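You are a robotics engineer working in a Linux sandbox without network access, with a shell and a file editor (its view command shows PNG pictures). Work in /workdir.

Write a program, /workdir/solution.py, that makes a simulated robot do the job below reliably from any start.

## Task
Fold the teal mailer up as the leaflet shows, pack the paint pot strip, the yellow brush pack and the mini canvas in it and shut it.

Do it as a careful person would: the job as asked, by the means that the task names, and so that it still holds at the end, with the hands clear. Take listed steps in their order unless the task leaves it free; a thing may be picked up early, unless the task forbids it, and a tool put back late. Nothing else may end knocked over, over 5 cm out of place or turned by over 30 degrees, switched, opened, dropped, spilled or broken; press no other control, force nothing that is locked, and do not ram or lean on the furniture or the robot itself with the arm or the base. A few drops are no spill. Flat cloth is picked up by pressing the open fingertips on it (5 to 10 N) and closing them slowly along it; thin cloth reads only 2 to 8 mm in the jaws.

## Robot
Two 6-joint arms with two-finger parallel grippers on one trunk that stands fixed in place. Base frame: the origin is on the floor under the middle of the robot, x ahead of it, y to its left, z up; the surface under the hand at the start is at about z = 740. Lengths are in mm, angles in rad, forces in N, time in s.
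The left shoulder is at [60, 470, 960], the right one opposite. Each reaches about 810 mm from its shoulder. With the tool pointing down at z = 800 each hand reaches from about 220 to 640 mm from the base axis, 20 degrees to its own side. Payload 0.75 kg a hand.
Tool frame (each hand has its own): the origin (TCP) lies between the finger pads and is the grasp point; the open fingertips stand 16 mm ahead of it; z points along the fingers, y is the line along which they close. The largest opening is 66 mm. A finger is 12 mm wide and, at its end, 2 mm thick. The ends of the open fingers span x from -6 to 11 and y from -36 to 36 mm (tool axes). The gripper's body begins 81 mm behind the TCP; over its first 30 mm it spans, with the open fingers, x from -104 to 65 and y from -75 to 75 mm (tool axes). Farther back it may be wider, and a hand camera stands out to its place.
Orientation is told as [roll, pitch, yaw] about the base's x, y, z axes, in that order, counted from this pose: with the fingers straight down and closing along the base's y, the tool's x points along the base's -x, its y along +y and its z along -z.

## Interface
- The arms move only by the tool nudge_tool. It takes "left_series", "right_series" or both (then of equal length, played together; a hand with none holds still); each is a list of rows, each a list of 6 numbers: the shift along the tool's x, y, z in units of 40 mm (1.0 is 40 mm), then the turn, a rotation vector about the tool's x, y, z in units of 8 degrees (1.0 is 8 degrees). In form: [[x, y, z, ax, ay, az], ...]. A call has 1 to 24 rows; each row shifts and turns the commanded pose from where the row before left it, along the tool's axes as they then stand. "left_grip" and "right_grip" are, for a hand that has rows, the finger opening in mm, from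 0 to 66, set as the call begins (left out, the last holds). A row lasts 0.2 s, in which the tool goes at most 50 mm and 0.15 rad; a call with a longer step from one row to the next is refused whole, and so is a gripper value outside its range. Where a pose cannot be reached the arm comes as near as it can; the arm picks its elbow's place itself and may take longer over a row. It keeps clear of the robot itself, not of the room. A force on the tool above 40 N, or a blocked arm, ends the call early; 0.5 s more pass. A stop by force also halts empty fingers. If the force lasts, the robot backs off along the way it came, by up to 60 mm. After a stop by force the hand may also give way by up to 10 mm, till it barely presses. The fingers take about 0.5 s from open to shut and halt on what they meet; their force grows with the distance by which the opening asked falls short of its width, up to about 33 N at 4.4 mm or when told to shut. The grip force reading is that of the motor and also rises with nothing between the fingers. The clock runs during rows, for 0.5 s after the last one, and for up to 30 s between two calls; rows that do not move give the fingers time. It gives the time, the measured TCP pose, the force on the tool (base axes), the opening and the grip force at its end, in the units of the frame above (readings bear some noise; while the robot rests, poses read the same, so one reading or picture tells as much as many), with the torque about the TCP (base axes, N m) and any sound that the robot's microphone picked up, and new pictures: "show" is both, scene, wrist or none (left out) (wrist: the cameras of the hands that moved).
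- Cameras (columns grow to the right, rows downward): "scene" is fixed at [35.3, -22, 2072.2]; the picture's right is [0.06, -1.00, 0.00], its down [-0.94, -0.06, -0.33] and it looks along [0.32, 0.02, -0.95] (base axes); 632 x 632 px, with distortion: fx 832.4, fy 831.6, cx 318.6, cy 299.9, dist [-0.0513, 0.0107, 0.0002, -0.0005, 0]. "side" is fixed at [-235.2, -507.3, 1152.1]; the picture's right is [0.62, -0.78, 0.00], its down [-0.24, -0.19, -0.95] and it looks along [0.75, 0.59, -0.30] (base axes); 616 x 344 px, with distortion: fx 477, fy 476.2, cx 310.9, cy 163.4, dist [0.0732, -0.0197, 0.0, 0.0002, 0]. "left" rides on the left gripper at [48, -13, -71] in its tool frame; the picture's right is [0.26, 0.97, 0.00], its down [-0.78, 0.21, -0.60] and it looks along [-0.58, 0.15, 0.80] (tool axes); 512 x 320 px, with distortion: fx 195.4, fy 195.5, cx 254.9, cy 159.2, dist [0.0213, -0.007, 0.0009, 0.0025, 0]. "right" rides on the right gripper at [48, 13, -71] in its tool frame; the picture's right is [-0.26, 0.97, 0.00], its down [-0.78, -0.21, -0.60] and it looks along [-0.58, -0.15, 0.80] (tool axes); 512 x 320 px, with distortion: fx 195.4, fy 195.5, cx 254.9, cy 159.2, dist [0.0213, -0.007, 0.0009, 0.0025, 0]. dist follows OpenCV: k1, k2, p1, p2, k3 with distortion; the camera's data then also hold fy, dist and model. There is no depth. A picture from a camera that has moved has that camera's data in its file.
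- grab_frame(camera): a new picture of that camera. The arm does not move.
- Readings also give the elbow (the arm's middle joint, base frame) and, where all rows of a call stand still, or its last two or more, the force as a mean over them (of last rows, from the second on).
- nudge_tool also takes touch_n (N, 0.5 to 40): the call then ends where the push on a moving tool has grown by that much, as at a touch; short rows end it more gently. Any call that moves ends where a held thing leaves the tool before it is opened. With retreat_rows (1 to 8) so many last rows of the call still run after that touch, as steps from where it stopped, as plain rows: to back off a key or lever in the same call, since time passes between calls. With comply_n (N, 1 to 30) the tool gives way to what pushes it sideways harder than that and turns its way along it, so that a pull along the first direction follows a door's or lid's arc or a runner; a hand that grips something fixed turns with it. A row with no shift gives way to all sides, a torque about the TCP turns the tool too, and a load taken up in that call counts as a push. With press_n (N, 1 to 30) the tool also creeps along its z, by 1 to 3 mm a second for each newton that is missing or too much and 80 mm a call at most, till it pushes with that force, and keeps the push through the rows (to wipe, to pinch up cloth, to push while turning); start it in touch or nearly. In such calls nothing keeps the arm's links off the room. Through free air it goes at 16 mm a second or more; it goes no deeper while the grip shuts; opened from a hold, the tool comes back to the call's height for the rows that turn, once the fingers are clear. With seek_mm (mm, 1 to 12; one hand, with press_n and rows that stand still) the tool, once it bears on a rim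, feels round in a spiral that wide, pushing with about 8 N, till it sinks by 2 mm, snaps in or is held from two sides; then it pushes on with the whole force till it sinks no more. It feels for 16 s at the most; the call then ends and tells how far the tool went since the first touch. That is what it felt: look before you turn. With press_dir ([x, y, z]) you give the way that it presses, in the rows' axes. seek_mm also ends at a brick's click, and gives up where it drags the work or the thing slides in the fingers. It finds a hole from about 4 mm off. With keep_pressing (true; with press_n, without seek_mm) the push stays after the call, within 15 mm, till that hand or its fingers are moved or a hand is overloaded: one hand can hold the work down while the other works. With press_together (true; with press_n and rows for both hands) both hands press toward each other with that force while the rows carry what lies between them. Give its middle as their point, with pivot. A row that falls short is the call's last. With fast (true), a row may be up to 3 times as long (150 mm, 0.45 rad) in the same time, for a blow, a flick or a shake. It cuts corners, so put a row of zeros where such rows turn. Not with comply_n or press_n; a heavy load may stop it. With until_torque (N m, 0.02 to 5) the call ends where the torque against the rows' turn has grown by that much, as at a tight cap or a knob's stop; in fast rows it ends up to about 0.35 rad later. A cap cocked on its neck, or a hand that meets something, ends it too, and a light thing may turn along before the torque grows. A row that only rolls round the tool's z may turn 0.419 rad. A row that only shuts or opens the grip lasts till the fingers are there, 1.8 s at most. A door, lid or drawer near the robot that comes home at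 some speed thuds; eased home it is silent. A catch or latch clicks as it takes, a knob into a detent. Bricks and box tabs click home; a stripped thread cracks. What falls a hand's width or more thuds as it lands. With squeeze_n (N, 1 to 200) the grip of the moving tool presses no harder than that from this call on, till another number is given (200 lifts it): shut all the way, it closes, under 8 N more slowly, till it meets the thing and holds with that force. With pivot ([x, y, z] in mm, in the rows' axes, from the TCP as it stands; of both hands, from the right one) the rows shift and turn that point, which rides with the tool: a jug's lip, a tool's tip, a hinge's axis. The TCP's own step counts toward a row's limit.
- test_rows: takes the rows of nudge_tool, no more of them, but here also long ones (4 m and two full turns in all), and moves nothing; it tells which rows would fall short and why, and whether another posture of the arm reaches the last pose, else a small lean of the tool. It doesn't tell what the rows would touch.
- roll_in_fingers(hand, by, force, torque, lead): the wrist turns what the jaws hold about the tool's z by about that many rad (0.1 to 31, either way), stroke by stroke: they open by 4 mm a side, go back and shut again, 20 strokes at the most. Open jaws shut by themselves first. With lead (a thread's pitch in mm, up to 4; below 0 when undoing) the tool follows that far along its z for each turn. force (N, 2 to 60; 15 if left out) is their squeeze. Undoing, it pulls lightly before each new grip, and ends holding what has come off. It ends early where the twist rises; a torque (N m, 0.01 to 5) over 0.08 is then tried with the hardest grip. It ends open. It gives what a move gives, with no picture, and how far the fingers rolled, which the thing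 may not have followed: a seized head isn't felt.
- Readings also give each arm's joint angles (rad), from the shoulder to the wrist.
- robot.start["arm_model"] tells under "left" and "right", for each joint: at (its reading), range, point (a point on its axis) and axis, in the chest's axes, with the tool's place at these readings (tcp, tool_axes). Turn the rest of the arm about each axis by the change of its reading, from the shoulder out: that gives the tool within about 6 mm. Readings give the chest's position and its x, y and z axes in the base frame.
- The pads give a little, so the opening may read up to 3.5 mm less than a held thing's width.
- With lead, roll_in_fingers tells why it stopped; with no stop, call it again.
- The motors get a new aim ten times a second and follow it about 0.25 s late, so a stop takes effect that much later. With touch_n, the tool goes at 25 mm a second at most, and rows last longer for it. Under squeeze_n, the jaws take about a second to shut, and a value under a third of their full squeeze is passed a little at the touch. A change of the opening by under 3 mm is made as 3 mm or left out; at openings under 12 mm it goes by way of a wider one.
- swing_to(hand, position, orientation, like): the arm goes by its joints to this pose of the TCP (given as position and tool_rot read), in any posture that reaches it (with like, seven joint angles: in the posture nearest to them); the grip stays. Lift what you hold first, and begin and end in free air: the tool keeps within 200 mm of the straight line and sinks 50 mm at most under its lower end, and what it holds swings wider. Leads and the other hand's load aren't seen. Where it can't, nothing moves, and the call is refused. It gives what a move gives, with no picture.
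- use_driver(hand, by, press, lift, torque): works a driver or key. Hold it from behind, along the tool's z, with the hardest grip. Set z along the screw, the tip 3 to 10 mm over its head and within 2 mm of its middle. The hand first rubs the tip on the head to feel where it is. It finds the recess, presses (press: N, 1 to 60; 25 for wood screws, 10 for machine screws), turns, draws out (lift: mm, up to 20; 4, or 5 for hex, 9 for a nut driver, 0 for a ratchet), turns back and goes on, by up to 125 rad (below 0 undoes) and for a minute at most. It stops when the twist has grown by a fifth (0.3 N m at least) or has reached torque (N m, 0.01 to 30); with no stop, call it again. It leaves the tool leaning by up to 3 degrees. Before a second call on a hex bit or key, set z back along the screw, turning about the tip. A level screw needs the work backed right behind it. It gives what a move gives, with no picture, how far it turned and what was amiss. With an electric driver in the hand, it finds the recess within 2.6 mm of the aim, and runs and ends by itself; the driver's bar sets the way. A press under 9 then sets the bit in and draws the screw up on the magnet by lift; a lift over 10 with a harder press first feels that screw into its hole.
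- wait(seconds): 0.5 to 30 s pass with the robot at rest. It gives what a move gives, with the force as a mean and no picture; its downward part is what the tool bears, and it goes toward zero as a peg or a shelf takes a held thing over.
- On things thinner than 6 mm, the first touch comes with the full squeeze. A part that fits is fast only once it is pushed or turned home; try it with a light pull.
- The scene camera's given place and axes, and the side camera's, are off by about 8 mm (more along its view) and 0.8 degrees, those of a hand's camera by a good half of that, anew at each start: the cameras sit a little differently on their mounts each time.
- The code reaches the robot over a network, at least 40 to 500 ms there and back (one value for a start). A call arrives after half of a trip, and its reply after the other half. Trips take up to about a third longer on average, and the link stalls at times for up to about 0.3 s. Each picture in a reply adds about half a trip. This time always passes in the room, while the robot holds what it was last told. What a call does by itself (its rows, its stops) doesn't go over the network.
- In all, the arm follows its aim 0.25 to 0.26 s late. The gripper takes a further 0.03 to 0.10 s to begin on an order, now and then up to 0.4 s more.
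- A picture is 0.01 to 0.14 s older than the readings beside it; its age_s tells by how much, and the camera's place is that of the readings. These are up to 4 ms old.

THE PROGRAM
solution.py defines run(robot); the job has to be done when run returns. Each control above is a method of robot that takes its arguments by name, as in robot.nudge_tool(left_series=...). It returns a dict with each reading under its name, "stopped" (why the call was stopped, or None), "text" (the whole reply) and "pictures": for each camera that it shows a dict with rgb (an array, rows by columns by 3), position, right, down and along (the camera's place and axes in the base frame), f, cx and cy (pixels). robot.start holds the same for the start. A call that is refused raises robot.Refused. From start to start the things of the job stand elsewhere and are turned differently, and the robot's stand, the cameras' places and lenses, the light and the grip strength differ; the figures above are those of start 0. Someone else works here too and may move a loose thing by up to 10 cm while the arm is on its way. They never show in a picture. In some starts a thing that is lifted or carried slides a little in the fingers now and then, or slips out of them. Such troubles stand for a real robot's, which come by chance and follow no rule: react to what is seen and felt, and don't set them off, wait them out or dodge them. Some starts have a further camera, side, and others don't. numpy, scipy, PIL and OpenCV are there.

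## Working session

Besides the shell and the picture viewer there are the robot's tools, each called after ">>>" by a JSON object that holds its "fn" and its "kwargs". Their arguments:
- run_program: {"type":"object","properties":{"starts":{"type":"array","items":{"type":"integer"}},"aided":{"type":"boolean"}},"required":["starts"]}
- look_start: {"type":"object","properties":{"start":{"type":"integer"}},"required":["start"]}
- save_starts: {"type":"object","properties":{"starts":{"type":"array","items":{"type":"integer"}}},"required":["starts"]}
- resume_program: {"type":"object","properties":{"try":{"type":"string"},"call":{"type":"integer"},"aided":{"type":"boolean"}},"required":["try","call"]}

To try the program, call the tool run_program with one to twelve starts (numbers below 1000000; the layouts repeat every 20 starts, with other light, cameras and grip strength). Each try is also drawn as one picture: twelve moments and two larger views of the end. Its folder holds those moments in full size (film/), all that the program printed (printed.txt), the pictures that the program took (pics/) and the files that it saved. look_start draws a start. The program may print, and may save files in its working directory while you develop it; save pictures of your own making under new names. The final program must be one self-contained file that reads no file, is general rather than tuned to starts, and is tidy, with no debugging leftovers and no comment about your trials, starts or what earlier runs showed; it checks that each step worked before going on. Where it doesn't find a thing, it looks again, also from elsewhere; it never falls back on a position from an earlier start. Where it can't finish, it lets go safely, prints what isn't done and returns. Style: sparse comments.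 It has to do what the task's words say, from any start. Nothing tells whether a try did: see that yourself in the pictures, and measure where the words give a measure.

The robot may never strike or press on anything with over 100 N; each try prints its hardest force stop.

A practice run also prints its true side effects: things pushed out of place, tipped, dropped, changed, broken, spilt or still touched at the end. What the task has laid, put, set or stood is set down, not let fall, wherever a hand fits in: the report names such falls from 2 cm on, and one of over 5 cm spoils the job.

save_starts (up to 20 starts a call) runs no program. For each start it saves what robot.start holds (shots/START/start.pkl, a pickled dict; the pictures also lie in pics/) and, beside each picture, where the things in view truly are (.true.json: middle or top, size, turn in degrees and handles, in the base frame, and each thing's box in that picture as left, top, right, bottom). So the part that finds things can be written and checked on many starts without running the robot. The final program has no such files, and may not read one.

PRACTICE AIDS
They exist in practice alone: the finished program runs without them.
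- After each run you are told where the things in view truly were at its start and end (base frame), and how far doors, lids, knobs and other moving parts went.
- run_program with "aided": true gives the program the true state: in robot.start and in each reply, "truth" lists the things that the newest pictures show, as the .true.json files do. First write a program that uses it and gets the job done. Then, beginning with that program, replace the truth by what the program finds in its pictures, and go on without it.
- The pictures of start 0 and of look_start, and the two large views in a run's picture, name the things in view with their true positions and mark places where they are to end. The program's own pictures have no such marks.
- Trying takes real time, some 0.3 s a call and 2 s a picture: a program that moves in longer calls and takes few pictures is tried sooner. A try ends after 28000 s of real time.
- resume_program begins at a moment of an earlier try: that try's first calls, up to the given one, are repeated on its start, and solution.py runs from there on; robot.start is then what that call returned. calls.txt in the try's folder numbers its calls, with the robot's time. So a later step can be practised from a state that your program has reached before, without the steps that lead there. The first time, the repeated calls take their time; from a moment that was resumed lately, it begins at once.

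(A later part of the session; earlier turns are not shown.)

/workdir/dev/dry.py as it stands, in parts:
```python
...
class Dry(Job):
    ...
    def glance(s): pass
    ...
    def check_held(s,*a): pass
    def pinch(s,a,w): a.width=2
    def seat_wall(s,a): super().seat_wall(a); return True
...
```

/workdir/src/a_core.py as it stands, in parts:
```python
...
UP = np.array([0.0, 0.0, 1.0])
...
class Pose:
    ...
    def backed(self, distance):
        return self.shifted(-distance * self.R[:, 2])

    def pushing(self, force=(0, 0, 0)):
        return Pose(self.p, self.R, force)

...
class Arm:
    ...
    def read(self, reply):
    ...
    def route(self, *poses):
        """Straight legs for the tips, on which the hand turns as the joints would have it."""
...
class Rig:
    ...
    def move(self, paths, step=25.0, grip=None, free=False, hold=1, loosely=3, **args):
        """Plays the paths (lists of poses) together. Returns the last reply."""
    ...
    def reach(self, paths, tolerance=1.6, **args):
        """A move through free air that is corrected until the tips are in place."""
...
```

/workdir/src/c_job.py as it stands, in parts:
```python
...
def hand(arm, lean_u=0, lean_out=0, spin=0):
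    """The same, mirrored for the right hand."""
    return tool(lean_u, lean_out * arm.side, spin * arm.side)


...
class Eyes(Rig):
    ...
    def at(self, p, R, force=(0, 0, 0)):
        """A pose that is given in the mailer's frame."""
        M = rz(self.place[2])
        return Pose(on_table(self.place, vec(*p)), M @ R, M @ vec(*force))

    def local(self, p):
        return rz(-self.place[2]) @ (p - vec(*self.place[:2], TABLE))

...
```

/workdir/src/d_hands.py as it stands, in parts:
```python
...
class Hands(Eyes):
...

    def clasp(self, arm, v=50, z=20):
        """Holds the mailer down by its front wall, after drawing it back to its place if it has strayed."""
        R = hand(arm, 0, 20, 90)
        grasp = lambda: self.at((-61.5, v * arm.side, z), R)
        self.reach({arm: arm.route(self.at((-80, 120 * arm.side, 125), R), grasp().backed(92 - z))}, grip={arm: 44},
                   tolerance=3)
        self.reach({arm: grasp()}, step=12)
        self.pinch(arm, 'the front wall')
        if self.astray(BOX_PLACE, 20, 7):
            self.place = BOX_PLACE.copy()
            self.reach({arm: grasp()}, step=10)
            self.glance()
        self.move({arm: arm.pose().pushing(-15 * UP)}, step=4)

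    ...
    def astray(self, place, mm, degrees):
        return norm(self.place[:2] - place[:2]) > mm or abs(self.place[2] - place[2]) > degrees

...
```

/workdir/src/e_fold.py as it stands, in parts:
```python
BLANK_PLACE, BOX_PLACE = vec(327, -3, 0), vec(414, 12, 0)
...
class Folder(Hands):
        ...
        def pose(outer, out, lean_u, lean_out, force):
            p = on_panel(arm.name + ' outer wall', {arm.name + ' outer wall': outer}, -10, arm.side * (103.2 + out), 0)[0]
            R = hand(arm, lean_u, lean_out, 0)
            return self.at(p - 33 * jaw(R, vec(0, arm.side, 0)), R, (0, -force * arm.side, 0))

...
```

```bash
cd /workdir && cat > dev/ed.py <<'E'
def sub(f,a,b,n=None):
    f='/workdir/src/'+f; s=open(f).read(); assert a in s,(f,a); open(f,'w').write(s.replace(a,b))
def between(f,a,b,new):
    f='/workdir/src/'+f; s=open(f).read(); i=s.index(a); k=s.index(b,i) if b else len(s); open(f,'w').write(s[:i]+new+s[k:])
E
python3 - <<'E'
exec(open('/workdir/dev/ed.py').read())
between('d_hands.py','    def clasp(','    def pinch(','''    def before_wall(self, arm):
        return self.at((-100, 130 * arm.side, 105), hand(arm, -5, 15, 90))

    def clasp(self, arm, v=50, z=20, lean=20):
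        """Holds the mailer down by its front wall, after drawing it back to its place if it has strayed."""
        grasp = lambda: self.at((-61.5, v * arm.side, z), hand(arm, 0, lean, 90))
        self.reach({arm: arm.route(self.before_wall(arm), grasp().backed(80 - z))}, grip={arm: 44}, tolerance=3)
        self.reach({arm: grasp()}, step=12)
        self.pinch(arm, 'the front wall')
        if self.astray(BOX_PLACE, 20, 7):
            self.place = BOX_PLACE.copy()
            self.reach({arm: grasp()}, step=10)
            self.glance()
        self.move({arm: arm.pose().pushing(-15 * UP)}, step=4)

    def unclasp(self, arm):
        light = arm.goal.pushing()
        self.move({arm: light})
        self.move({arm: light}, grip={arm: 30}, hold=2)
        self.move({arm: [light.backed(80 - self.local(light.p)[2]), self.before_wall(arm)]}, step=20, free=True)

''')
sub('g_lid.py','24, 30)','v=28, z=30, lean=8)')
E
dev/mk; python3 dev/dry.py "[16]" c | grep -v seat_wall
```

```text
  286 pack 1443 set_down 1406 R.rail/lid 8 
  287 pack 1443 set_down 1407 R.rail/lid 8 
  305 attempt 32 crease_tuck_flap 1476 L.f-1/tuck flap -3 
  313 crease_wing 1489 clasp 949 R.rail/tuck flap 6 
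done 16 386 [] {'pps': array([455., 450.,   0.]), 'ybp': array([ 500., -450.,    0.]), 'mc': array([ 320., -450.,    0.])}
```

>>> {"fn": "run_program", "kwargs": {"starts": [16,2,5,19], "aided": true}}

```text
start 16: the program ran to its end; ended at 986 s after 483 calls; force stops 0; side effects: none; picture: runs/060_start16/film.png
truly, at the start (base frame, mm): teal mailer middle [350.0, -20.0, 741.0], turned -93.0 degrees; paint pot strip middle [442.0, 382.0, 749.0], turned 10.0 degrees; teal mailer inside top [354.0, -20.0, 743.0], turned -93.0 degrees; yellow brush pack middle [593.0, -249.0, 748.0], turned 50.0 degrees; mini canvas middle [454.0, -358.0, 748.0], turned 92.0 degrees; teal mailer left wall top middle [360.0, 146.0, 741.0], turned to 0.0 degrees (shut 90.0, open 0.0); teal mailer left inner wall middle [362.0, 178.0, 741.0], turned to 0.0 degrees (shut 90.0, open 0.0); teal mailer left outer wall middle [358.0, 113.0, 741.0], turned to 0.0 degrees (shut 90.0, open 0.0); teal mailer left back ear middle [447.0, 102.0, 741.0], turned to 0.0 degrees (shut 90.0, open 0.0); teal mailer left front ear middle [268.0, 112.0, 741.0], turned to -0.0 degrees (shut 90.0, open 0.0); teal mailer left lid wing middle [538.0, 83.0, 741.0], turned to 0.0 degrees (shut 90.0, open 0.0); teal mailer back wall middle [441.0, -25.0, 741.0], turned to -0.0 degrees (shut 90.0, open 0.0); teal mailer right wall top middle [341.0, -185.0, 741.0], turned to 0.0 degrees (shut 90.0, open 0.0); teal mailer right inner wall middle [339.0, -218.0, 741.0], turned to 0.0 degrees (shut 90.0, open 0.0); teal mailer right outer wall middle [343.0, -153.0, 741.0], turned to 0.0 degrees (shut 90.0, open 0.0); teal mailer right back ear middle [433.0, -152.0, 741.0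], turned to 0.0 degrees (shut 90.0, open 0.0)
truly, at the end (base frame, mm): teal mailer middle [416.0, 5.0, 741.0], turned -95.0 degrees; paint pot strip middle [444.0, 5.0, 752.0], turned 85.0 degrees; teal mailer inside top [420.0, 5.0, 743.0], turned -95.0 degrees; yellow brush pack middle [403.0, 5.0, 751.0], turned 85.0 degrees; mini canvas middle [314.0, -452.0, 748.0], turned -1.0 degrees; teal mailer right lid wing middle [469.0, -113.0, 862.0], turned to 0.2 degrees (shut 90.0, open 0.0); teal mailer right wall top middle [408.0, -94.0, 801.0], turned to 81.0 degrees (shut 90.0, open 0.0); teal mailer left lid wing middle [487.0, 114.0, 862.0], turned to 4.1 degrees (shut 90.0, open 0.0); teal mailer left wall top middle [425.0, 105.0, 801.0], turned to 80.8 degrees (shut 90.0, open 0.0); teal mailer left front ear middle [390.0, 108.0, 770.0], turned to 89.5 degrees (shut 90.0, open 0.0); teal mailer right front ear middle [374.0, -92.0, 770.0], turned to 89.5 degrees (shut 90.0, open 0.0); teal mailer right outer wall middle [408.0, -98.0, 771.0], turned to 89.6 degrees (shut 90.0, open 0.0); teal mailer left outer wall middle [425.0, 109.0, 771.0], turned to 89.6 degrees (shut 90.0, open 0.0); teal mailer right inner wall middle [408.0, -91.0, 773.0], turned to 98.2 degrees (shut 90.0, open 0.0); teal mailer left inner wall middle [424.0, 101.0, 773.0], turned to 98.5 degrees (shut 90.0, open 0.0); teal mailer right back ear middle [442.0, -97.0, 770.0], turned to 89.5 degrees (shut 90.0, open 0.0)
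truly, parts that move: teal mailer left wall top turns from 90 (shut) to 0 (open) degrees: 0 at the start, -0.2 to 99.3 on the way, 80.8 at the end; teal mailer left inner wall turns from 90 (shut) to 0 (open) degrees: 0 at the start, 0 to 110.3 on the way, 98.5 at the end; teal mailer left outer wall turns from 90 (shut) to 0 (open) degrees: 0 at the start, 0 to 90.4 on the way, 89.6 at the end; teal mailer left back ear turns from 90 (shut) to 0 (open) degrees: 0 at the start, -77.7 to 140.2 on the way, 89.5 at the end; teal mailer left front ear turns from 90 (shut) to 0 (open) degrees: -0 at the start, -75.8 to 138.9 on the way, 89.5 at the end; teal mailer left lid wing turns from 90 (shut) to 0 (open) degrees: 0 at the start, -27.4 to 76 on the way, 4.1 at the end; teal mailer back wall turns from 90 (shut) to 0 (open) degrees: -0 at the start, -0.1 to 162 on the way, 89.4 at the end; teal mailer right wall top turns from 90 (shut) to 0 (open) degrees: 0 at the start, -0.2 to 99.7 on the way, 81 at the end
13 cal [351.6 -18.6  -2.7] [ 1.  -1.9  0.5]
36 aside paint pot st [352 -19  -3] err[-1  0  0] 
56 aside yellow brush [352 -19  -3] err[-1  0  0] 
76 aside mini canvas [352 -19  -3] err[-1  0  0] 
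86 placing blank [332  -6  -1] err[0 1 0] 
160 back wall [329  -5  -4] err[0 0 0] bw=88/87 lbe=-44/-43 rbe=-44/-44
170 placing blank agai [406   9  -1] err[0 0 0] 
224 front wall [411  11  -2] err[0 0 0] fw=96/96 lfe=-42/-41 rfe=-42/-42
257 right ears [411   8  -3] err[0 0 0] fw=89/84 rfe=81/85 rbe=83/85
290 left ears [412   9  -3] err[0 0 0] lfe=80/87 lbe=81/81
311 SOUND seat_wall heard: click, click
322 left side wall [413  11  -4] err[ 0 -1  0] lfe=90/86 lbe=90/87 low=90/88 lwt=81/86 liw=98/97
338 STOP ['fold_side_wall', 'seat_wall'] stopped in row 3 (right hand): the held thing left the tool; the commanded pose is now the
345 SOUND seat_wall heard: click, click
356 right side wall [423   9  -3] err[-1 -1  0] rfe=90/90 rbe=90/90 row=90/88 rwt=81/90 riw=98/99
361 locate pps [451. 451. 180.] err [-0. -1.] 0 5
394 packing paint pot  [422   9  -3] err[ 0 -1  0]  item [27.  1.] yaw 0 z12 tilt 0
399 locate ybp [ 494. -448.    0.] err [-2.  2.] 0 5
423 packing yellow bru [417   8  -5] err[ 0 -1  0]  item [-13.  -2.] yaw 0 z11 tilt 0
428 locate mc [ 320. -453.   -1.] err [ 1. -2.] 0 5
Trouble with packing the mini canvas: the mini canvas is not where it was
442 packing mini canva [418   8  -5] err[-1 -1  0]  item [ -62. -466.] yaw -85 z8 tilt 0
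447 locate mc [ 320. -453.   -1.] err [ 1. -2.] 0 5
Trouble with packing the mini canvas: the mini canvas is not where it was
462 packing mini canva [417   8  -5] err[-1 -1  0]  item [ -62. -466.] yaw -85 z8 tilt 0
467 locate mc [ 320. -453.   -1.] err [ 1. -2.] 0 5
Trouble with packing the mini canvas: the mini canvas is not where it was
483 packing mini canva [417   8  -5] err[-1 -1  0]  item [ -62. -466.] yaw -85 z8 tilt 0
483 HALT tries

start 2: the program ran to its end; ended at 173 s after 92 calls; force stops 0; side effects: none; picture: runs/060_start2/film.png
truly, at the start (base frame, mm): teal mailer middle [328.0, 112.0, 741.0], turned -57.0 degrees; paint pot strip middle [494.0, 516.0, 749.0], turned -46.0 degrees; teal mailer inside top [331.0, 114.0, 743.0], turned -57.0 degrees; yellow brush pack middle [499.0, -297.0, 748.0], turned -10.0 degrees; mini canvas middle [484.0, -188.0, 748.0], turned -170.0 degrees; teal mailer right front ear middle [323.0, -44.0, 741.0], turned to -0.0 degrees (shut 90.0, open 0.0); teal mailer right inner wall middle [437.0, -54.0, 741.0], turned to 0.0 degrees (shut 90.0, open 0.0); teal mailer right wall top middle [419.0, -27.0, 741.0], turned to 0.0 degrees (shut 90.0, open 0.0); teal mailer right outer wall middle [401.0, 1.0, 741.0], turned to 0.0 degrees (shut 90.0, open 0.0); teal mailer left outer wall middle [255.0, 223.0, 741.0], turned to 0.0 degrees (shut 90.0, open 0.0); teal mailer back wall middle [404.0, 162.0, 741.0], turned to -0.0 degrees (shut 90.0, open 0.0); teal mailer front wall middle [252.0, 62.0, 741.0], turned to 0.0 degrees (shut 90.0, open 0.0); teal mailer left back ear middle [333.0, 268.0, 741.0], turned to 0.0 degrees (shut 90.0, open 0.0); teal mailer left wall top middle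 [237.0, 251.0, 741.0], turned to 0.0 degrees (shut 90.0, open 0.0); teal mailer left front ear middle [183.0, 169.0, 741.0], turned to -0.0 degrees (shut 90.0, open 0.0); teal mailer left inner wall middle [219.0, 278.0, 741.0], turned to 0.0 degrees (shut 90.0, open 0.0)
truly, at the end (base frame, mm): teal mailer middle [289.0, 2.0, 742.0], turned -79.0 degrees; paint pot strip middle [494.0, 516.0, 749.0], turned -46.0 degrees; teal mailer inside top [293.0, 3.0, 743.0], turned -79.0 degrees; yellow brush pack middle [496.0, -450.0, 748.0], turned 180.0 degrees; mini canvas middle [484.0, -188.0, 748.0], turned -170.0 degrees; teal mailer left inner wall middle [251.0, 196.0, 742.0], turned to 0.0 degrees (shut 90.0, open 0.0); teal mailer right inner wall middle [327.0, -193.0, 742.0], turned to 0.1 degrees (shut 90.0, open 0.0); teal mailer left wall top middle [257.0, 165.0, 742.0], turned to 0.0 degrees (shut 90.0, open 0.0); teal mailer right wall top middle [321.0, -161.0, 742.0], turned to -0.1 degrees (shut 90.0, open 0.0); teal mailer right front ear middle [226.0, -140.0, 742.0], turned to 0.0 degrees (shut 90.0, open 0.0); teal mailer left outer wall middle [264.0, 132.0, 742.0], turned to 0.0 degrees (shut 90.0, open 0.0); teal mailer right outer wall middle [315.0, -129.0, 742.0], turned to 0.0 degrees (shut 90.0, open 0.0); teal mailer left back ear middle [353.0, 144.0, 742.0], turned to 0.0 degrees (shut 90.0, open 0.0); teal mailer left front ear middle [177.0, 109.0, 742.0], turned to 0.0 degrees (shut 90.0, open 0.0); teal mailer right back ear middle [402.0, -106.0, 742.0], turned to 0.0 degrees (shut 90.0, open 0.0); teal mailer left lid wing middle [446.0, 148.0, 742.0], turned to 0.0 degrees (shut 90.0, open 0.0)
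truly, parts that move: teal mailer right front ear turns from 90 (shut) to 0 (open) degrees: -0 at the start, -0 to -0 on the way, 0 at the end; teal mailer right inner wall turns from 90 (shut) to 0 (open) degrees: 0 at the start, 0 to 0.1 on the way, 0.1 at the end; teal mailer right wall top turns from 90 (shut) to 0 (open) degrees: 0 at the start, -0.1 to 0 on the way, -0.1 at the end; teal mailer right outer wall turns from 90 (shut) to 0 (open) degrees: 0 at the start, 0 to 0 on the way, 0 at the end; teal mailer left outer wall turns from 90 (shut) to 0 (open) degrees: 0 at the start, 0 to 0 on the way, 0 at the end; teal mailer back wall turns from 90 (shut) to 0 (open) degrees: -0 at the start, -0.1 to -0 on the way, -0.1 at the end; teal mailer front wall turns from 90 (shut) to 0 (open) degrees: 0 at the start, 0 to 0.1 on the way, 0.1 at the end; teal mailer left back ear turns from 90 (shut) to 0 (open) degrees: 0 at the start, 0 to 0 on the way, 0 at the end
13 cal [333.4 109.1  33.2] [ 5.2 -2.1 -0.1]
19 locate ybp [ 498. -303.  172.] err [-5. -4.] 2 5
28 locate mc [774. 275.  80.] err [-361. -411.] 70 9
52 aside yellow brush [333 110  33] err[0 0 0] 
66 placing blank [321  64  24] err[ 0 -1  0] 
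79 placing blank [304  17  14] err[ 0  0 -1] 
92 placing blank [294  -1  11] err[0 0 0] 
92 HALT tries

start 5: the program ran to its end; ended at 582 s after 323 calls; force stops 0; side effects: none; picture: runs/060_start5/film.png
truly, at the start (base frame, mm): teal mailer middle [328.0, 46.0, 741.0], turned -78.0 degrees; paint pot strip middle [654.0, 282.0, 749.0], turned -146.0 degrees; teal mailer inside top [332.0, 47.0, 743.0], turned -78.0 degrees; yellow brush pack middle [612.0, -151.0, 748.0], turned -59.0 degrees; mini canvas middle [430.0, -272.0, 748.0], turned -96.0 degrees; teal mailer left back ear middle [389.0, 190.0, 741.0], turned to 0.0 degrees (shut 90.0, open 0.0); teal mailer left outer wall middle [300.0, 176.0, 741.0], turned to 0.0 degrees (shut 90.0, open 0.0); teal mailer left wall top middle [293.0, 208.0, 741.0], turned to 0.0 degrees (shut 90.0, open 0.0); teal mailer left lid wing middle [481.0, 197.0, 741.0], turned to 0.0 degrees (shut 90.0, open 0.0); teal mailer back wall middle [417.0, 66.0, 741.0], turned to -0.0 degrees (shut 90.0, open 0.0); teal mailer left inner wall middle [286.0, 240.0, 741.0], turned to 0.0 degrees (shut 90.0, open 0.0); teal mailer lid middle [505.0, 85.0, 741.0], turned to -0.0 degrees (shut 90.0, open 0.0); teal mailer left front ear middle [213.0, 151.0, 741.0], turned to -0.0 degrees (shut 90.0, open 0.0); teal mailer front wall middle [240.0, 27.0, 741.0], turned to 0.0 degrees (shut 90.0, open 0.0); teal mailer tuck flap middle [588.0, 104.0, 741.0], turned to -0.0 degrees (shut 90.0, open 0.0); teal mailer right back ear middle [443.0, -59.0, 741.0], turned to 0.0 degrees (shut 90.0, open 0.0)
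truly, at the end (base frame, mm): teal mailer middle [418.0, 13.0, 741.0], turned -90.0 degrees; paint pot strip middle [460.0, 449.0, 749.0], turned 0.0 degrees; teal mailer inside top [422.0, 13.0, 743.0], turned -90.0 degrees; yellow brush pack middle [502.0, -452.0, 748.0], turned -179.0 degrees; mini canvas middle [324.0, -453.0, 748.0], turned -179.0 degrees; teal mailer right inner wall middle [416.0, -185.0, 742.0], turned to 0.1 degrees (shut 90.0, open 0.0); teal mailer left inner wall middle [419.0, 212.0, 742.0], turned to 0.1 degrees (shut 90.0, open 0.0); teal mailer right wall top middle [417.0, -152.0, 742.0], turned to 0.6 degrees (shut 90.0, open 0.0); teal mailer left wall top middle [419.0, 179.0, 742.0], turned to -0.1 degrees (shut 90.0, open 0.0); teal mailer left lid wing middle [486.0, 127.0, 862.0], turned to 4.4 degrees (shut 90.0, open 0.0); teal mailer right lid wing middle [486.0, -101.0, 862.0], turned to 0.3 degrees (shut 90.0, open 0.0); teal mailer left front ear middle [329.0, 141.0, 742.0], turned to 0.8 degrees (shut 90.0, open 0.0); teal mailer right front ear middle [327.0, -113.0, 742.0], turned to 0.4 degrees (shut 90.0, open 0.0); teal mailer left outer wall middle [419.0, 146.0, 742.0], turned to 0.0 degrees (shut 90.0, open 0.0); teal mailer right outer wall middle [417.0, -120.0, 741.0], turned to -0.0 degrees (shut 90.0, open 0.0); teal mailer right back ear middle [498.0, -108.0, 769.0], turned to -40.8 degrees (shut 90.0, open 0.0)
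truly, parts that move: teal mailer left back ear turns from 90 (shut) to 0 (open) degrees: 0 at the start, -74.8 to 0 on the way, -41.1 at the end; teal mailer left outer wall turns from 90 (shut) to 0 (open) degrees: 0 at the start, 0 to 1.7 on the way, 0 at the end; teal mailer left wall top turns from 90 (shut) to 0 (open) degrees: 0 at the start, -0.2 to 0 on the way, -0.1 at the end; teal mailer left lid wing turns from 90 (shut) to 0 (open) degrees: 0 at the start, -27.7 to 79.1 on the way, 4.4 at the end; teal mailer back wall turns from 90 (shut) to 0 (open) degrees: -0 at the start, -0.1 to 161.4 on the way, 86.4 at the end; teal mailer left inner wall turns from 90 (shut) to 0 (open) degrees: 0 at the start, 0 to 0.2 on the way, 0.1 at the end; teal mailer lid turns from 90 (shut) to 0 (open) degrees: -0 at the start, -2.1 to 9.8 on the way, -0.4 at the end; teal mailer left front ear turns from 90 (shut) to 0 (open) degrees: -0 at the start, -0 to 1.4 on the way, 0.8 at the end
13 cal [325.5  47.6  12.4] [-2.9  1.3  0. ]
45 aside paint pot st [325  48  12] err[0 0 0] 
66 aside yellow brush [325  48  12] err[ 0 -1  0] 
86 aside mini canvas [325  48  12] err[ 0 -1  0] 
97 placing blank [331   5   2] err[0 0 0] 
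164 back wall [325   5  -2] err[0 0 0] bw=87/87 lbe=-41/-42 rbe=-41/-39
174 placing blank agai [400  10  -1] err[1 0 0] 
187 placing blank agai [412  12   0] err[1 0 0] 
Trouble with the front wall: a panel could not be lifted off the table
233 front wall [413  13   0] err[0 0 0] 
Trouble with the front wall: a panel could not be lifted off the table
278 front wall [413  13   0] err[1 0 0] 
Trouble with the front wall: a panel could not be lifted off the table
323 front wall [414  15   0] err[1 0 0] 
323 HALT tries

start 19: the program ran to its end; ended at 227 s after 159 calls; force stops 0; side effects: none; picture: runs/060_start19/film.png
truly, at the start (base frame, mm): teal mailer middle [342.0, -56.0, 741.0], turned -74.0 degrees; paint pot strip middle [468.0, 399.0, 749.0], turned -19.0 degrees; teal mailer inside top [346.0, -55.0, 743.0], turned -74.0 degrees; yellow brush pack middle [644.0, -223.0, 748.0], turned 118.0 degrees; mini canvas middle [286.0, -345.0, 748.0], turned 155.0 degrees; teal mailer left outer wall middle [305.0, 72.0, 741.0], turned to 0.0 degrees (shut 90.0, open 0.0); teal mailer left back ear middle [392.0, 92.0, 741.0], turned to 0.0 degrees (shut 90.0, open 0.0); teal mailer left wall top middle [296.0, 103.0, 741.0], turned to 0.0 degrees (shut 90.0, open 0.0); teal mailer left inner wall middle [286.0, 134.0, 741.0], turned to 0.0 degrees (shut 90.0, open 0.0); teal mailer back wall middle [430.0, -30.0, 741.0], turned to -0.0 degrees (shut 90.0, open 0.0); teal mailer left front ear middle [220.0, 41.0, 741.0], turned to -0.0 degrees (shut 90.0, open 0.0); teal mailer left lid wing middle [485.0, 105.0, 741.0], turned to 0.0 degrees (shut 90.0, open 0.0); teal mailer front wall middle [255.0, -81.0, 741.0], turned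 to 0.0 degrees (shut 90.0, open 0.0); teal mailer lid middle [515.0, -5.0, 741.0], turned to -0.0 degrees (shut 90.0, open 0.0); teal mailer right back ear middle [464.0, -153.0, 741.0], turned to 0.0 degrees (shut 90.0, open 0.0); teal mailer right outer wall middle [380.0, -183.0, 741.0], turned to 0.0 degrees (shut 90.0, open 0.0)
truly, at the end (base frame, mm): teal mailer middle [342.0, -56.0, 741.0], turned -74.0 degrees; paint pot strip middle [368.0, 449.0, 749.0], turned 0.0 degrees; teal mailer inside top [346.0, -55.0, 743.0], turned -74.0 degrees; yellow brush pack middle [494.0, -455.0, 748.0], turned 0.0 degrees; mini canvas middle [286.0, -345.0, 748.0], turned 155.0 degrees; teal mailer left inner wall middle [286.0, 134.0, 741.0], turned to 0.0 degrees (shut 90.0, open 0.0); teal mailer left wall top middle [296.0, 103.0, 741.0], turned to 0.0 degrees (shut 90.0, open 0.0); teal mailer right front ear middle [292.0, -203.0, 741.0], turned to -0.0 degrees (shut 90.0, open 0.0); teal mailer right inner wall middle [398.0, -246.0, 741.0], turned to 0.0 degrees (shut 90.0, open 0.0); teal mailer right wall top middle [389.0, -215.0, 741.0], turned to 0.0 degrees (shut 90.0, open 0.0); teal mailer left outer wall middle [305.0, 72.0, 741.0], turned to 0.0 degrees (shut 90.0, open 0.0); teal mailer left back ear middle [392.0, 92.0, 741.0], turned to 0.0 degrees (shut 90.0, open 0.0); teal mailer right outer wall middle [380.0, -183.0, 741.0], turned to 0.0 degrees (shut 90.0, open 0.0); teal mailer left front ear middle [220.0, 41.0, 741.0], turned to -0.0 degrees (shut 90.0, open 0.0); teal mailer left lid wing middle [485.0, 105.0, 741.0], turned to 0.0 degrees (shut 90.0, open 0.0); teal mailer front wall middle [255.0, -81.0, 741.0], turned to 0.0 degrees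 (shut 90.0, open 0.0)
truly, parts that move: teal mailer left outer wall turns from 90 (shut) to 0 (open) degrees: 0 at the start, 0 to 0 on the way, 0 at the end; teal mailer left back ear turns from 90 (shut) to 0 (open) degrees: 0 at the start, 0 to 0 on the way, 0 at the end; teal mailer left wall top turns from 90 (shut) to 0 (open) degrees: 0 at the start, 0 to 0 on the way, 0 at the end; teal mailer left inner wall turns from 90 (shut) to 0 (open) degrees: 0 at the start, 0 to 0 on the way, 0 at the end; teal mailer back wall turns from 90 (shut) to 0 (open) degrees: -0 at the start, -0 to -0 on the way, -0 at the end; teal mailer left front ear turns from 90 (shut) to 0 (open) degrees: -0 at the start, -0 to -0 on the way, -0 at the end; teal mailer left lid wing turns from 90 (shut) to 0 (open) degrees: 0 at the start, 0 to 0 on the way, 0 at the end; teal mailer front wall turns from 90 (shut) to 0 (open) degrees: 0 at the start, 0 to 0 on the way, 0 at the end
13 cal [340.5 -51.4  16.5] [-1.8  3.6  0.1]
33 locate mc [496. 390. 155.] err [ 116. -752.] 0 18
54 aside paint pot st [341 -51  17] err[0 0 0] 
75 aside yellow brush [341 -51  17] err[0 0 0] 
Trouble with making room at the mini canvas: the mini canvas is not to be seen
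103 aside mini canvas [341 -51  17] err[0 0 0] 
Trouble with making room at the mini canvas: the mini canvas is not to be seen
131 aside mini canvas [341 -51  17] err[0 0 0] 
Trouble with making room at the mini canvas: the mini canvas is not to be seen
159 aside mini canvas [341 -51  17] err[0 0 0] 
159 HALT tries
```

```bash
cd /workdir && wc -l src/*.py && cat src/a_core.py
```

```text
  327 src/a_core.py
  231 src/b_0vision.py
  102 src/b_1mailer.py
   75 src/b_2items.py
  168 src/c_job.py
  158 src/d_hands.py
  142 src/dbg.py
  220 src/e_fold.py
  167 src/f_pack.py
  115 src/g_lid.py
   70 src/h_job.py
 1775 total
import itertools
import re
from functools import partial

import cv2
import numpy as np
from scipy.optimize import least_squares
from scipy.spatial.transform import Rotation

TABLE = 740.0
UP = np.array([0.0, 0.0, 1.0])
LEVEL = np.array([1.0, 1.0, 0.0])
DOWN = np.diag([-1.0, 1.0, -1.0])
TIP = np.array([2.5, 0.0, 16.0])
UPPER, CRANK, FORE, HAND = 300.0, 59.55, 300.0, 199.7
Q_MIN = np.array([-3.0, -1.78, 0.3, -3.0, -1.8, -3.0])
Q_MAX = np.array([3.0, 1.2, 3.05, 3.0, 2.15, 3.0])
STIFFNESS = np.array([120.0, 265.0, 230.0, 100.0, 120.0, 40.0]) * 1000
SAG, SAG_AT_REST = np.array([0, -0.16, -0.15, -0.67, -0.43, 0]), np.array([0, -0.12, -0.28, 0, 0.08, 0])
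FRICTION, FRICTION_PER_LOAD = np.array([0.25, 0.23, 0.4, 0.07, 0.04, 0.25]), np.array([0, 0.08, 0, 0.27, 0.3, 0])
UPRIGHT = np.array([0.7, 0.4, 1.6, 0, 0.9, 0])
CAL_SIGMA = np.r_[np.radians([2, 1.5, 1.5, 3, 3, 3]), [9.0] * 3, [7.0] * 3, np.radians([0.7] * 3)]


class Failed(Exception):
    pass


def vec(*a):
    return np.array(a, float)


def norm(v):
    return float(np.linalg.norm(v))


def unit(v):
    return np.asarray(v, float) / (norm(v) + 1e-12)


def cos_sin(deg):
    return np.cos(np.radians(deg)), np.sin(np.radians(deg))


def expm(w):
    return cv2.Rodrigues(np.asarray(w, float))[0]


def logm(R):
    return Rotation.from_matrix(R).as_rotvec()


def turn(axis, rad):
    c, s = np.cos(rad), np.sin(rad)
    if axis == 0:
        return np.array([[1, 0, 0], [0, c, -s], [0, s, c]])
    if axis == 1:
        return np.array([[c, 0, s], [0, 1, 0], [-s, 0, c]])
    return np.array([[c, -s, 0], [s, c, 0], [0, 0, 1]])


def rx(deg):
    return turn(0, np.radians(deg))


def ry(deg):
    return turn(1, np.radians(deg))


def rz(deg):
    return turn(2, np.radians(deg))


def chain(side, q):
    """TCP, tool axes, and a point and direction of each joint axis."""
    shoulder = vec(60, 470 * side, 960)
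    A = turn(2, -side * q[0])
    B = A @ turn(1, q[1])
    C = B @ turn(1, q[2])
    D = C @ turn(2, -side * q[3])
    E = D @ turn(1, q[4])
    R = E @ turn(2, -side * q[5])
    elbow = shoulder + B @ vec(CRANK, 0, UPPER)
    wrist = elbow + C[:, 2] * FORE
    points = np.array([shoulder, shoulder, elbow, wrist, wrist, wrist])
    axes = np.array([-side * A[:, 2], A[:, 1], B[:, 1], -side * C[:, 2], D[:, 1], -side * E[:, 2]])
    return wrist + R[:, 2] * HAND, R, points, axes


def gravity_load(R, points, axes):
    """Torque of the links' weight about each joint, N m."""
    hand = 64 * R[:, 2]
    fore = hand + 1.03 * (points[3] - points[2])
    upper = fore + 1.66 * (points[2] - points[1])
    return np.sum(np.cross([upper, upper, fore, hand, hand, hand], [0, 0, -0.00981]) * axes, 1)


def inverse(side, p, R, near):
    """Joint angles for a TCP pose, or None beyond reach."""
    w = p - R[:, 2] * HAND - vec(60, 470 * side, 960)
    upper, crank = np.hypot(UPPER, CRANK), np.arctan2(CRANK, UPPER)
    c = (w @ w - upper ** 2 - FORE ** 2) / (2 * upper * FORE)
    if abs(c) > 1:
        return None
    bend = np.arccos(c)
    q0 = -side * np.arctan2(w[1], w[0])
    q1 = np.arctan2(np.hypot(w[0], w[1]), w[2]) - np.arctan2(FORE * np.sin(bend), upper + FORE * c) - crank
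    N = (turn(2, -side * q0) @ turn(1, q1 + bend + crank)).T @ R
    f = 1 if near[4] > 0 else -1
    q = vec(q0, q1, bend + crank, -side * np.arctan2(f * N[1, 2], f * N[0, 2]),
            f * np.arccos(np.clip(N[2, 2], -1, 1)), -side * np.arctan2(f * N[2, 1], -f * N[2, 0]))
    q[[3, 5]] = near[[3, 5]] + (q[[3, 5]] - near[[3, 5]] + np.pi) % (2 * np.pi) - np.pi
    return q


class Pose:
    """Place of the fingertips' middle, tool axes, and the force that the tips are to exert."""

    def __init__(self, p, R, force=(0, 0, 0)):
        self.p, self.R, self.force = vec(*p), R, vec(*force)

    def shifted(self, d):
        return Pose(self.p + d, self.R, self.force)

    def backed(self, distance):
        return self.shifted(-distance * self.R[:, 2])

    def pushing(self, force=(0, 0, 0)):
        return Pose(self.p, self.R, force)

    def toward(self, other, t):
        return Pose(self.p + (other.p - self.p) * t, self.R @ expm(logm(self.R.T @ other.R) * t),
                    self.force + (other.force - self.force) * t)


class Arm:
    """One arm, with its calibration (joint zeros, shoulder shift, camera mount) and its friction."""

    def __init__(self, name, start):
        self.name, self.side = name, 1 if name == 'left' else -1
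        self.cal = np.zeros(15)
        self.lag = np.zeros((2, 6))
        self.read(start)
        p, R = chain(self.side, self.q)[:2]
        picture = start['pictures'][name]
        self.mount = R.T @ (picture['position'] - p), R.T @ camera_axes(picture)
        self.restart(self.q)

    def read(self, reply):
        self.joints = np.array(reply[self.name + '_joint angles'])
        R = Rotation.from_euler('xyz', reply[self.name + '_tool_rot']).as_matrix() @ DOWN
        coarse = np.delete(self.joints, 2)
        q = inverse(self.side, vec(*reply[self.name + '_position']), R, coarse)
        self.q = q if q is not None and np.abs(q - coarse).max() < 0.01 else coarse
        self.width = reply[self.name + '_width']
        self.felt = vec(*reply.get(self.name + '_mean force', reply[self.name + '_contact_force']))

    def restart(self, command):
        self.command, self.aim, self.way, self.lost = command, self.q, np.zeros(6), True
        self.goal = self.pose()

    def pose(self, q=None, cal=None):
        cal = self.cal if cal is None else cal
        p, R = chain(self.side, (self.q if q is None else q) + cal[:6])[:2]
        return Pose(p + cal[6:9] + R @ TIP, R)

    def solve(self, pose, near=None):
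        near = self.q if near is None else near
        q = inverse(self.side, pose.p - pose.R @ TIP - self.cal[6:9], pose.R, near + self.cal[:6])
        if q is None or np.any(q - self.cal[:6] < Q_MIN) or np.any(q - self.cal[:6] > Q_MAX):
            return None
        return q - self.cal[:6]

    def reaches(self, pose):
        """Whether a pose lies well within the joints' ranges."""
        q = self.solve(pose, UPRIGHT)
        return q is not None and q[2] > 0.68 and abs(q[5]) < 2.85

    def route(self, *poses):
        """Straight legs for the tips, on which the hand turns as the joints would have it."""
        path, last = [], self.goal
        for pose in poses:
            a, b = self.solve(last, UPRIGHT), self.solve(pose, UPRIGHT)
            if a is None or b is None:
                raise Failed('a pose is out of the %s arm\'s reach' % self.name)
            n = int(np.abs(b - a)[3:].max() / 0.3) + 1
            path += [Pose(last.p + (pose.p - last.p) * k / n, self.pose(a + (b - a) * k / n).R)
                     for k in range(1, n)] + [pose]
            last = pose
        return path

    def balls(self):
        """Middles and radii of balls that cover the arm."""
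        tool, joints = self.pose(), chain(self.side, self.q + self.cal[:6])[2] + self.cal[6:9]
        hand = [((-80, 0, -140), 45), ((52, 0, -95), 20), ((0, 0, -130), 45), ((0, 0, -175), 45)]
        for s in (1, -1):
            hand += [((0, s * 55, -102), 32)]
            hand += [((0, s * (self.width / 2 + d * 0.15), -d), 5 + d * 0.3) for d in (2, 10, 20, 35, 52, 75)]
        return [(tool.p + tool.R @ p, r) for p, r in hand] + \
            [(p, 55) for k in (1, 2) for p in np.linspace(joints[k], joints[k + 1], 8)]

    def camera_pose(self, q, cal=None):
        cal = self.cal if cal is None else cal
        tool = self.pose(q, cal)
        return tool.p + tool.R @ (self.mount[0] + cal[9:12] - TIP), tool.R @ expm(cal[12:]) @ self.mount[1]

    def joints_of(self, picture):
        R = camera_axes(picture) @ self.mount[1].T
        q = inverse(self.side, picture['position'] - R @ self.mount[0], R, self.q)
        return self.q if q is None else q

    def row_to(self, pose, near):
        """The row that leads to a pose, with the joints' friction and give allowed for."""
        q = self.solve(pose, near)
        if q is None:
            raise Failed('a pose is out of the %s arm\'s reach' % self.name)
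        p, R, points, axes = chain(self.side, q)
        aim = q + np.cross(axes, p + R @ TIP - points) @ pose.force / STIFFNESS
        moved = np.abs(aim - self.aim) > 4e-4
        self.way = np.where(moved, np.sign(aim - self.aim), self.way)
        self.aim = np.where(moved, aim, self.aim)
        load = gravity_load(R, points, axes)
        lag = SAG * load + SAG_AT_REST + self.way * (FRICTION + FRICTION_PER_LOAD * np.abs(load))
        command = aim + np.radians(lag) + np.where(self.way > 0, self.lag[1], self.lag[0]) * np.abs(self.way)
        p0, R0 = chain(self.side, self.command)[:2]
        p1, R1 = chain(self.side, command)[:2]
        self.command = command
        return q, np.r_[R0.T @ (p1 - p0) / 40, logm(R0.T @ R1) / np.radians(8)].tolist()

    def learn(self):
        """After a free move: what is left of the error is friction."""
        error = np.clip(self.aim - self.q, -0.006, 0.006)
        for k, way in enumerate((-1, 1)):
            self.lag[k] = np.clip(self.lag[k] + error * np.where(self.way == way, 0.35, 0.15), -0.025, 0.025)
        self.aim = np.where(error * self.way < -2e-3, self.q, self.aim)


def camera_axes(picture):
    u, _, vt = np.linalg.svd(np.array([picture['right'], picture['down'], picture['along']]).T)
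    return u @ vt


class Rig:
    """Moves both arms along paths that are given in true space."""

    def __init__(self, robot):
        self.robot = robot
        self.left, self.right = Arm('left', robot.start), Arm('right', robot.start)
        self.arms = self.left, self.right
        self.heard = ''

    def call(self, name, **args):
        reply = getattr(self.robot, name)(**args)
        if 'left_position' in reply:
            for arm in self.arms:
                arm.read(reply)
        self.heard += ' '.join(line for line in reply['text'].splitlines() if line.startswith('heard'))
        return reply

    def swing(self, arm, pose):
        """Sets the command outright, so that it is known exactly."""
        arm.goal = pose
        arm.row_to(pose, arm.q)
        p, R = chain(arm.side, arm.command)[:2]
        try:
            self.call('swing_to', hand=arm.name, position=p.tolist(), like=np.insert(arm.command, 2, 0).tolist(),
                      orientation=Rotation.from_matrix(R @ DOWN).as_euler('xyz').tolist())
            arm.lost = False
        except self.robot.Refused:
            arm.restart(arm.q)

    def move(self, paths, step=25.0, grip=None, free=False, hold=1, loosely=3, **args):
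        """Plays the paths (lists of poses) together. Returns the last reply."""
        paths = {arm: [arm.goal] + (path if isinstance(path, list) else [path]) for arm, path in paths.items()}
        poses = {arm: [] for arm in paths}
        for k in range(1, max(map(len, paths.values()))):
            legs = {arm: (path[min(k - 1, len(path) - 1)], path[min(k, len(path) - 1)]) for arm, path in paths.items()}
            n = int(np.ceil(max(max(1, norm(b.p - a.p) / step, norm(b.force - a.force) / 5,
                                    norm(logm(a.R.T @ b.R)) / min(0.1, step * 0.012)) for a, b in legs.values())))
            for arm, (a, b) in legs.items():
                poses[arm] += [a.toward(b, (i + 1) / n) for i in range(n)]
        for arm in paths:
            q = arm.q
            for pose in poses[arm]:
                q = arm.solve(pose, q)
                if q is None:
                    raise Failed('a pose is out of the %s arm\'s reach' % arm.name)
            poses[arm] += poses[arm][-1:] * hold
        for arm, opening in (grip or {}).items():
            args[arm.name + '_grip'] = float(opening)
        show = args.pop('show', None)
        first, total = 0, len(poses[arm])
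        while first < total:
            rows = {}
            for arm in paths:
                q, rows[arm.name + '_series'] = arm.q, []
                for arm.goal in poses[arm][first:first + 24]:
                    q, row = arm.row_to(arm.goal, q)
                    rows[arm.name + '_series'].append(row)
            if show and first + 24 >= total:
                rows['show'] = show
            reply = self.call('nudge_tool', **rows, **args)
            if not reply['stopped']:
                first += 24
                continue
            for arm in paths:
                arm.restart(arm.q)
                self.swing(arm, arm.pose())
            row = re.search(r'row (\d+).*held thing left', reply['stopped'])
            if not (row and loosely):
                raise Failed(reply['stopped'])
            first = min(first + max(int(row.group(1)) - 1, 0), total - 1)
            loosely -= 1
        for arm in paths:
            if free is True or free is arm:
                self.swing(arm, arm.goal) if arm.lost else arm.learn()
        return reply

    def reach(self, paths, tolerance=1.6, **args):
        """A move through free air that is corrected until the tips are in place."""
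        reply = self.move(paths, free=True, **args)
        for _ in range(3):
            off = {arm: arm.goal for arm in paths if norm(arm.goal.p - arm.pose().p) > tolerance}
            if not off:
                break
            reply = self.move(off, free=True)
        return reply
```

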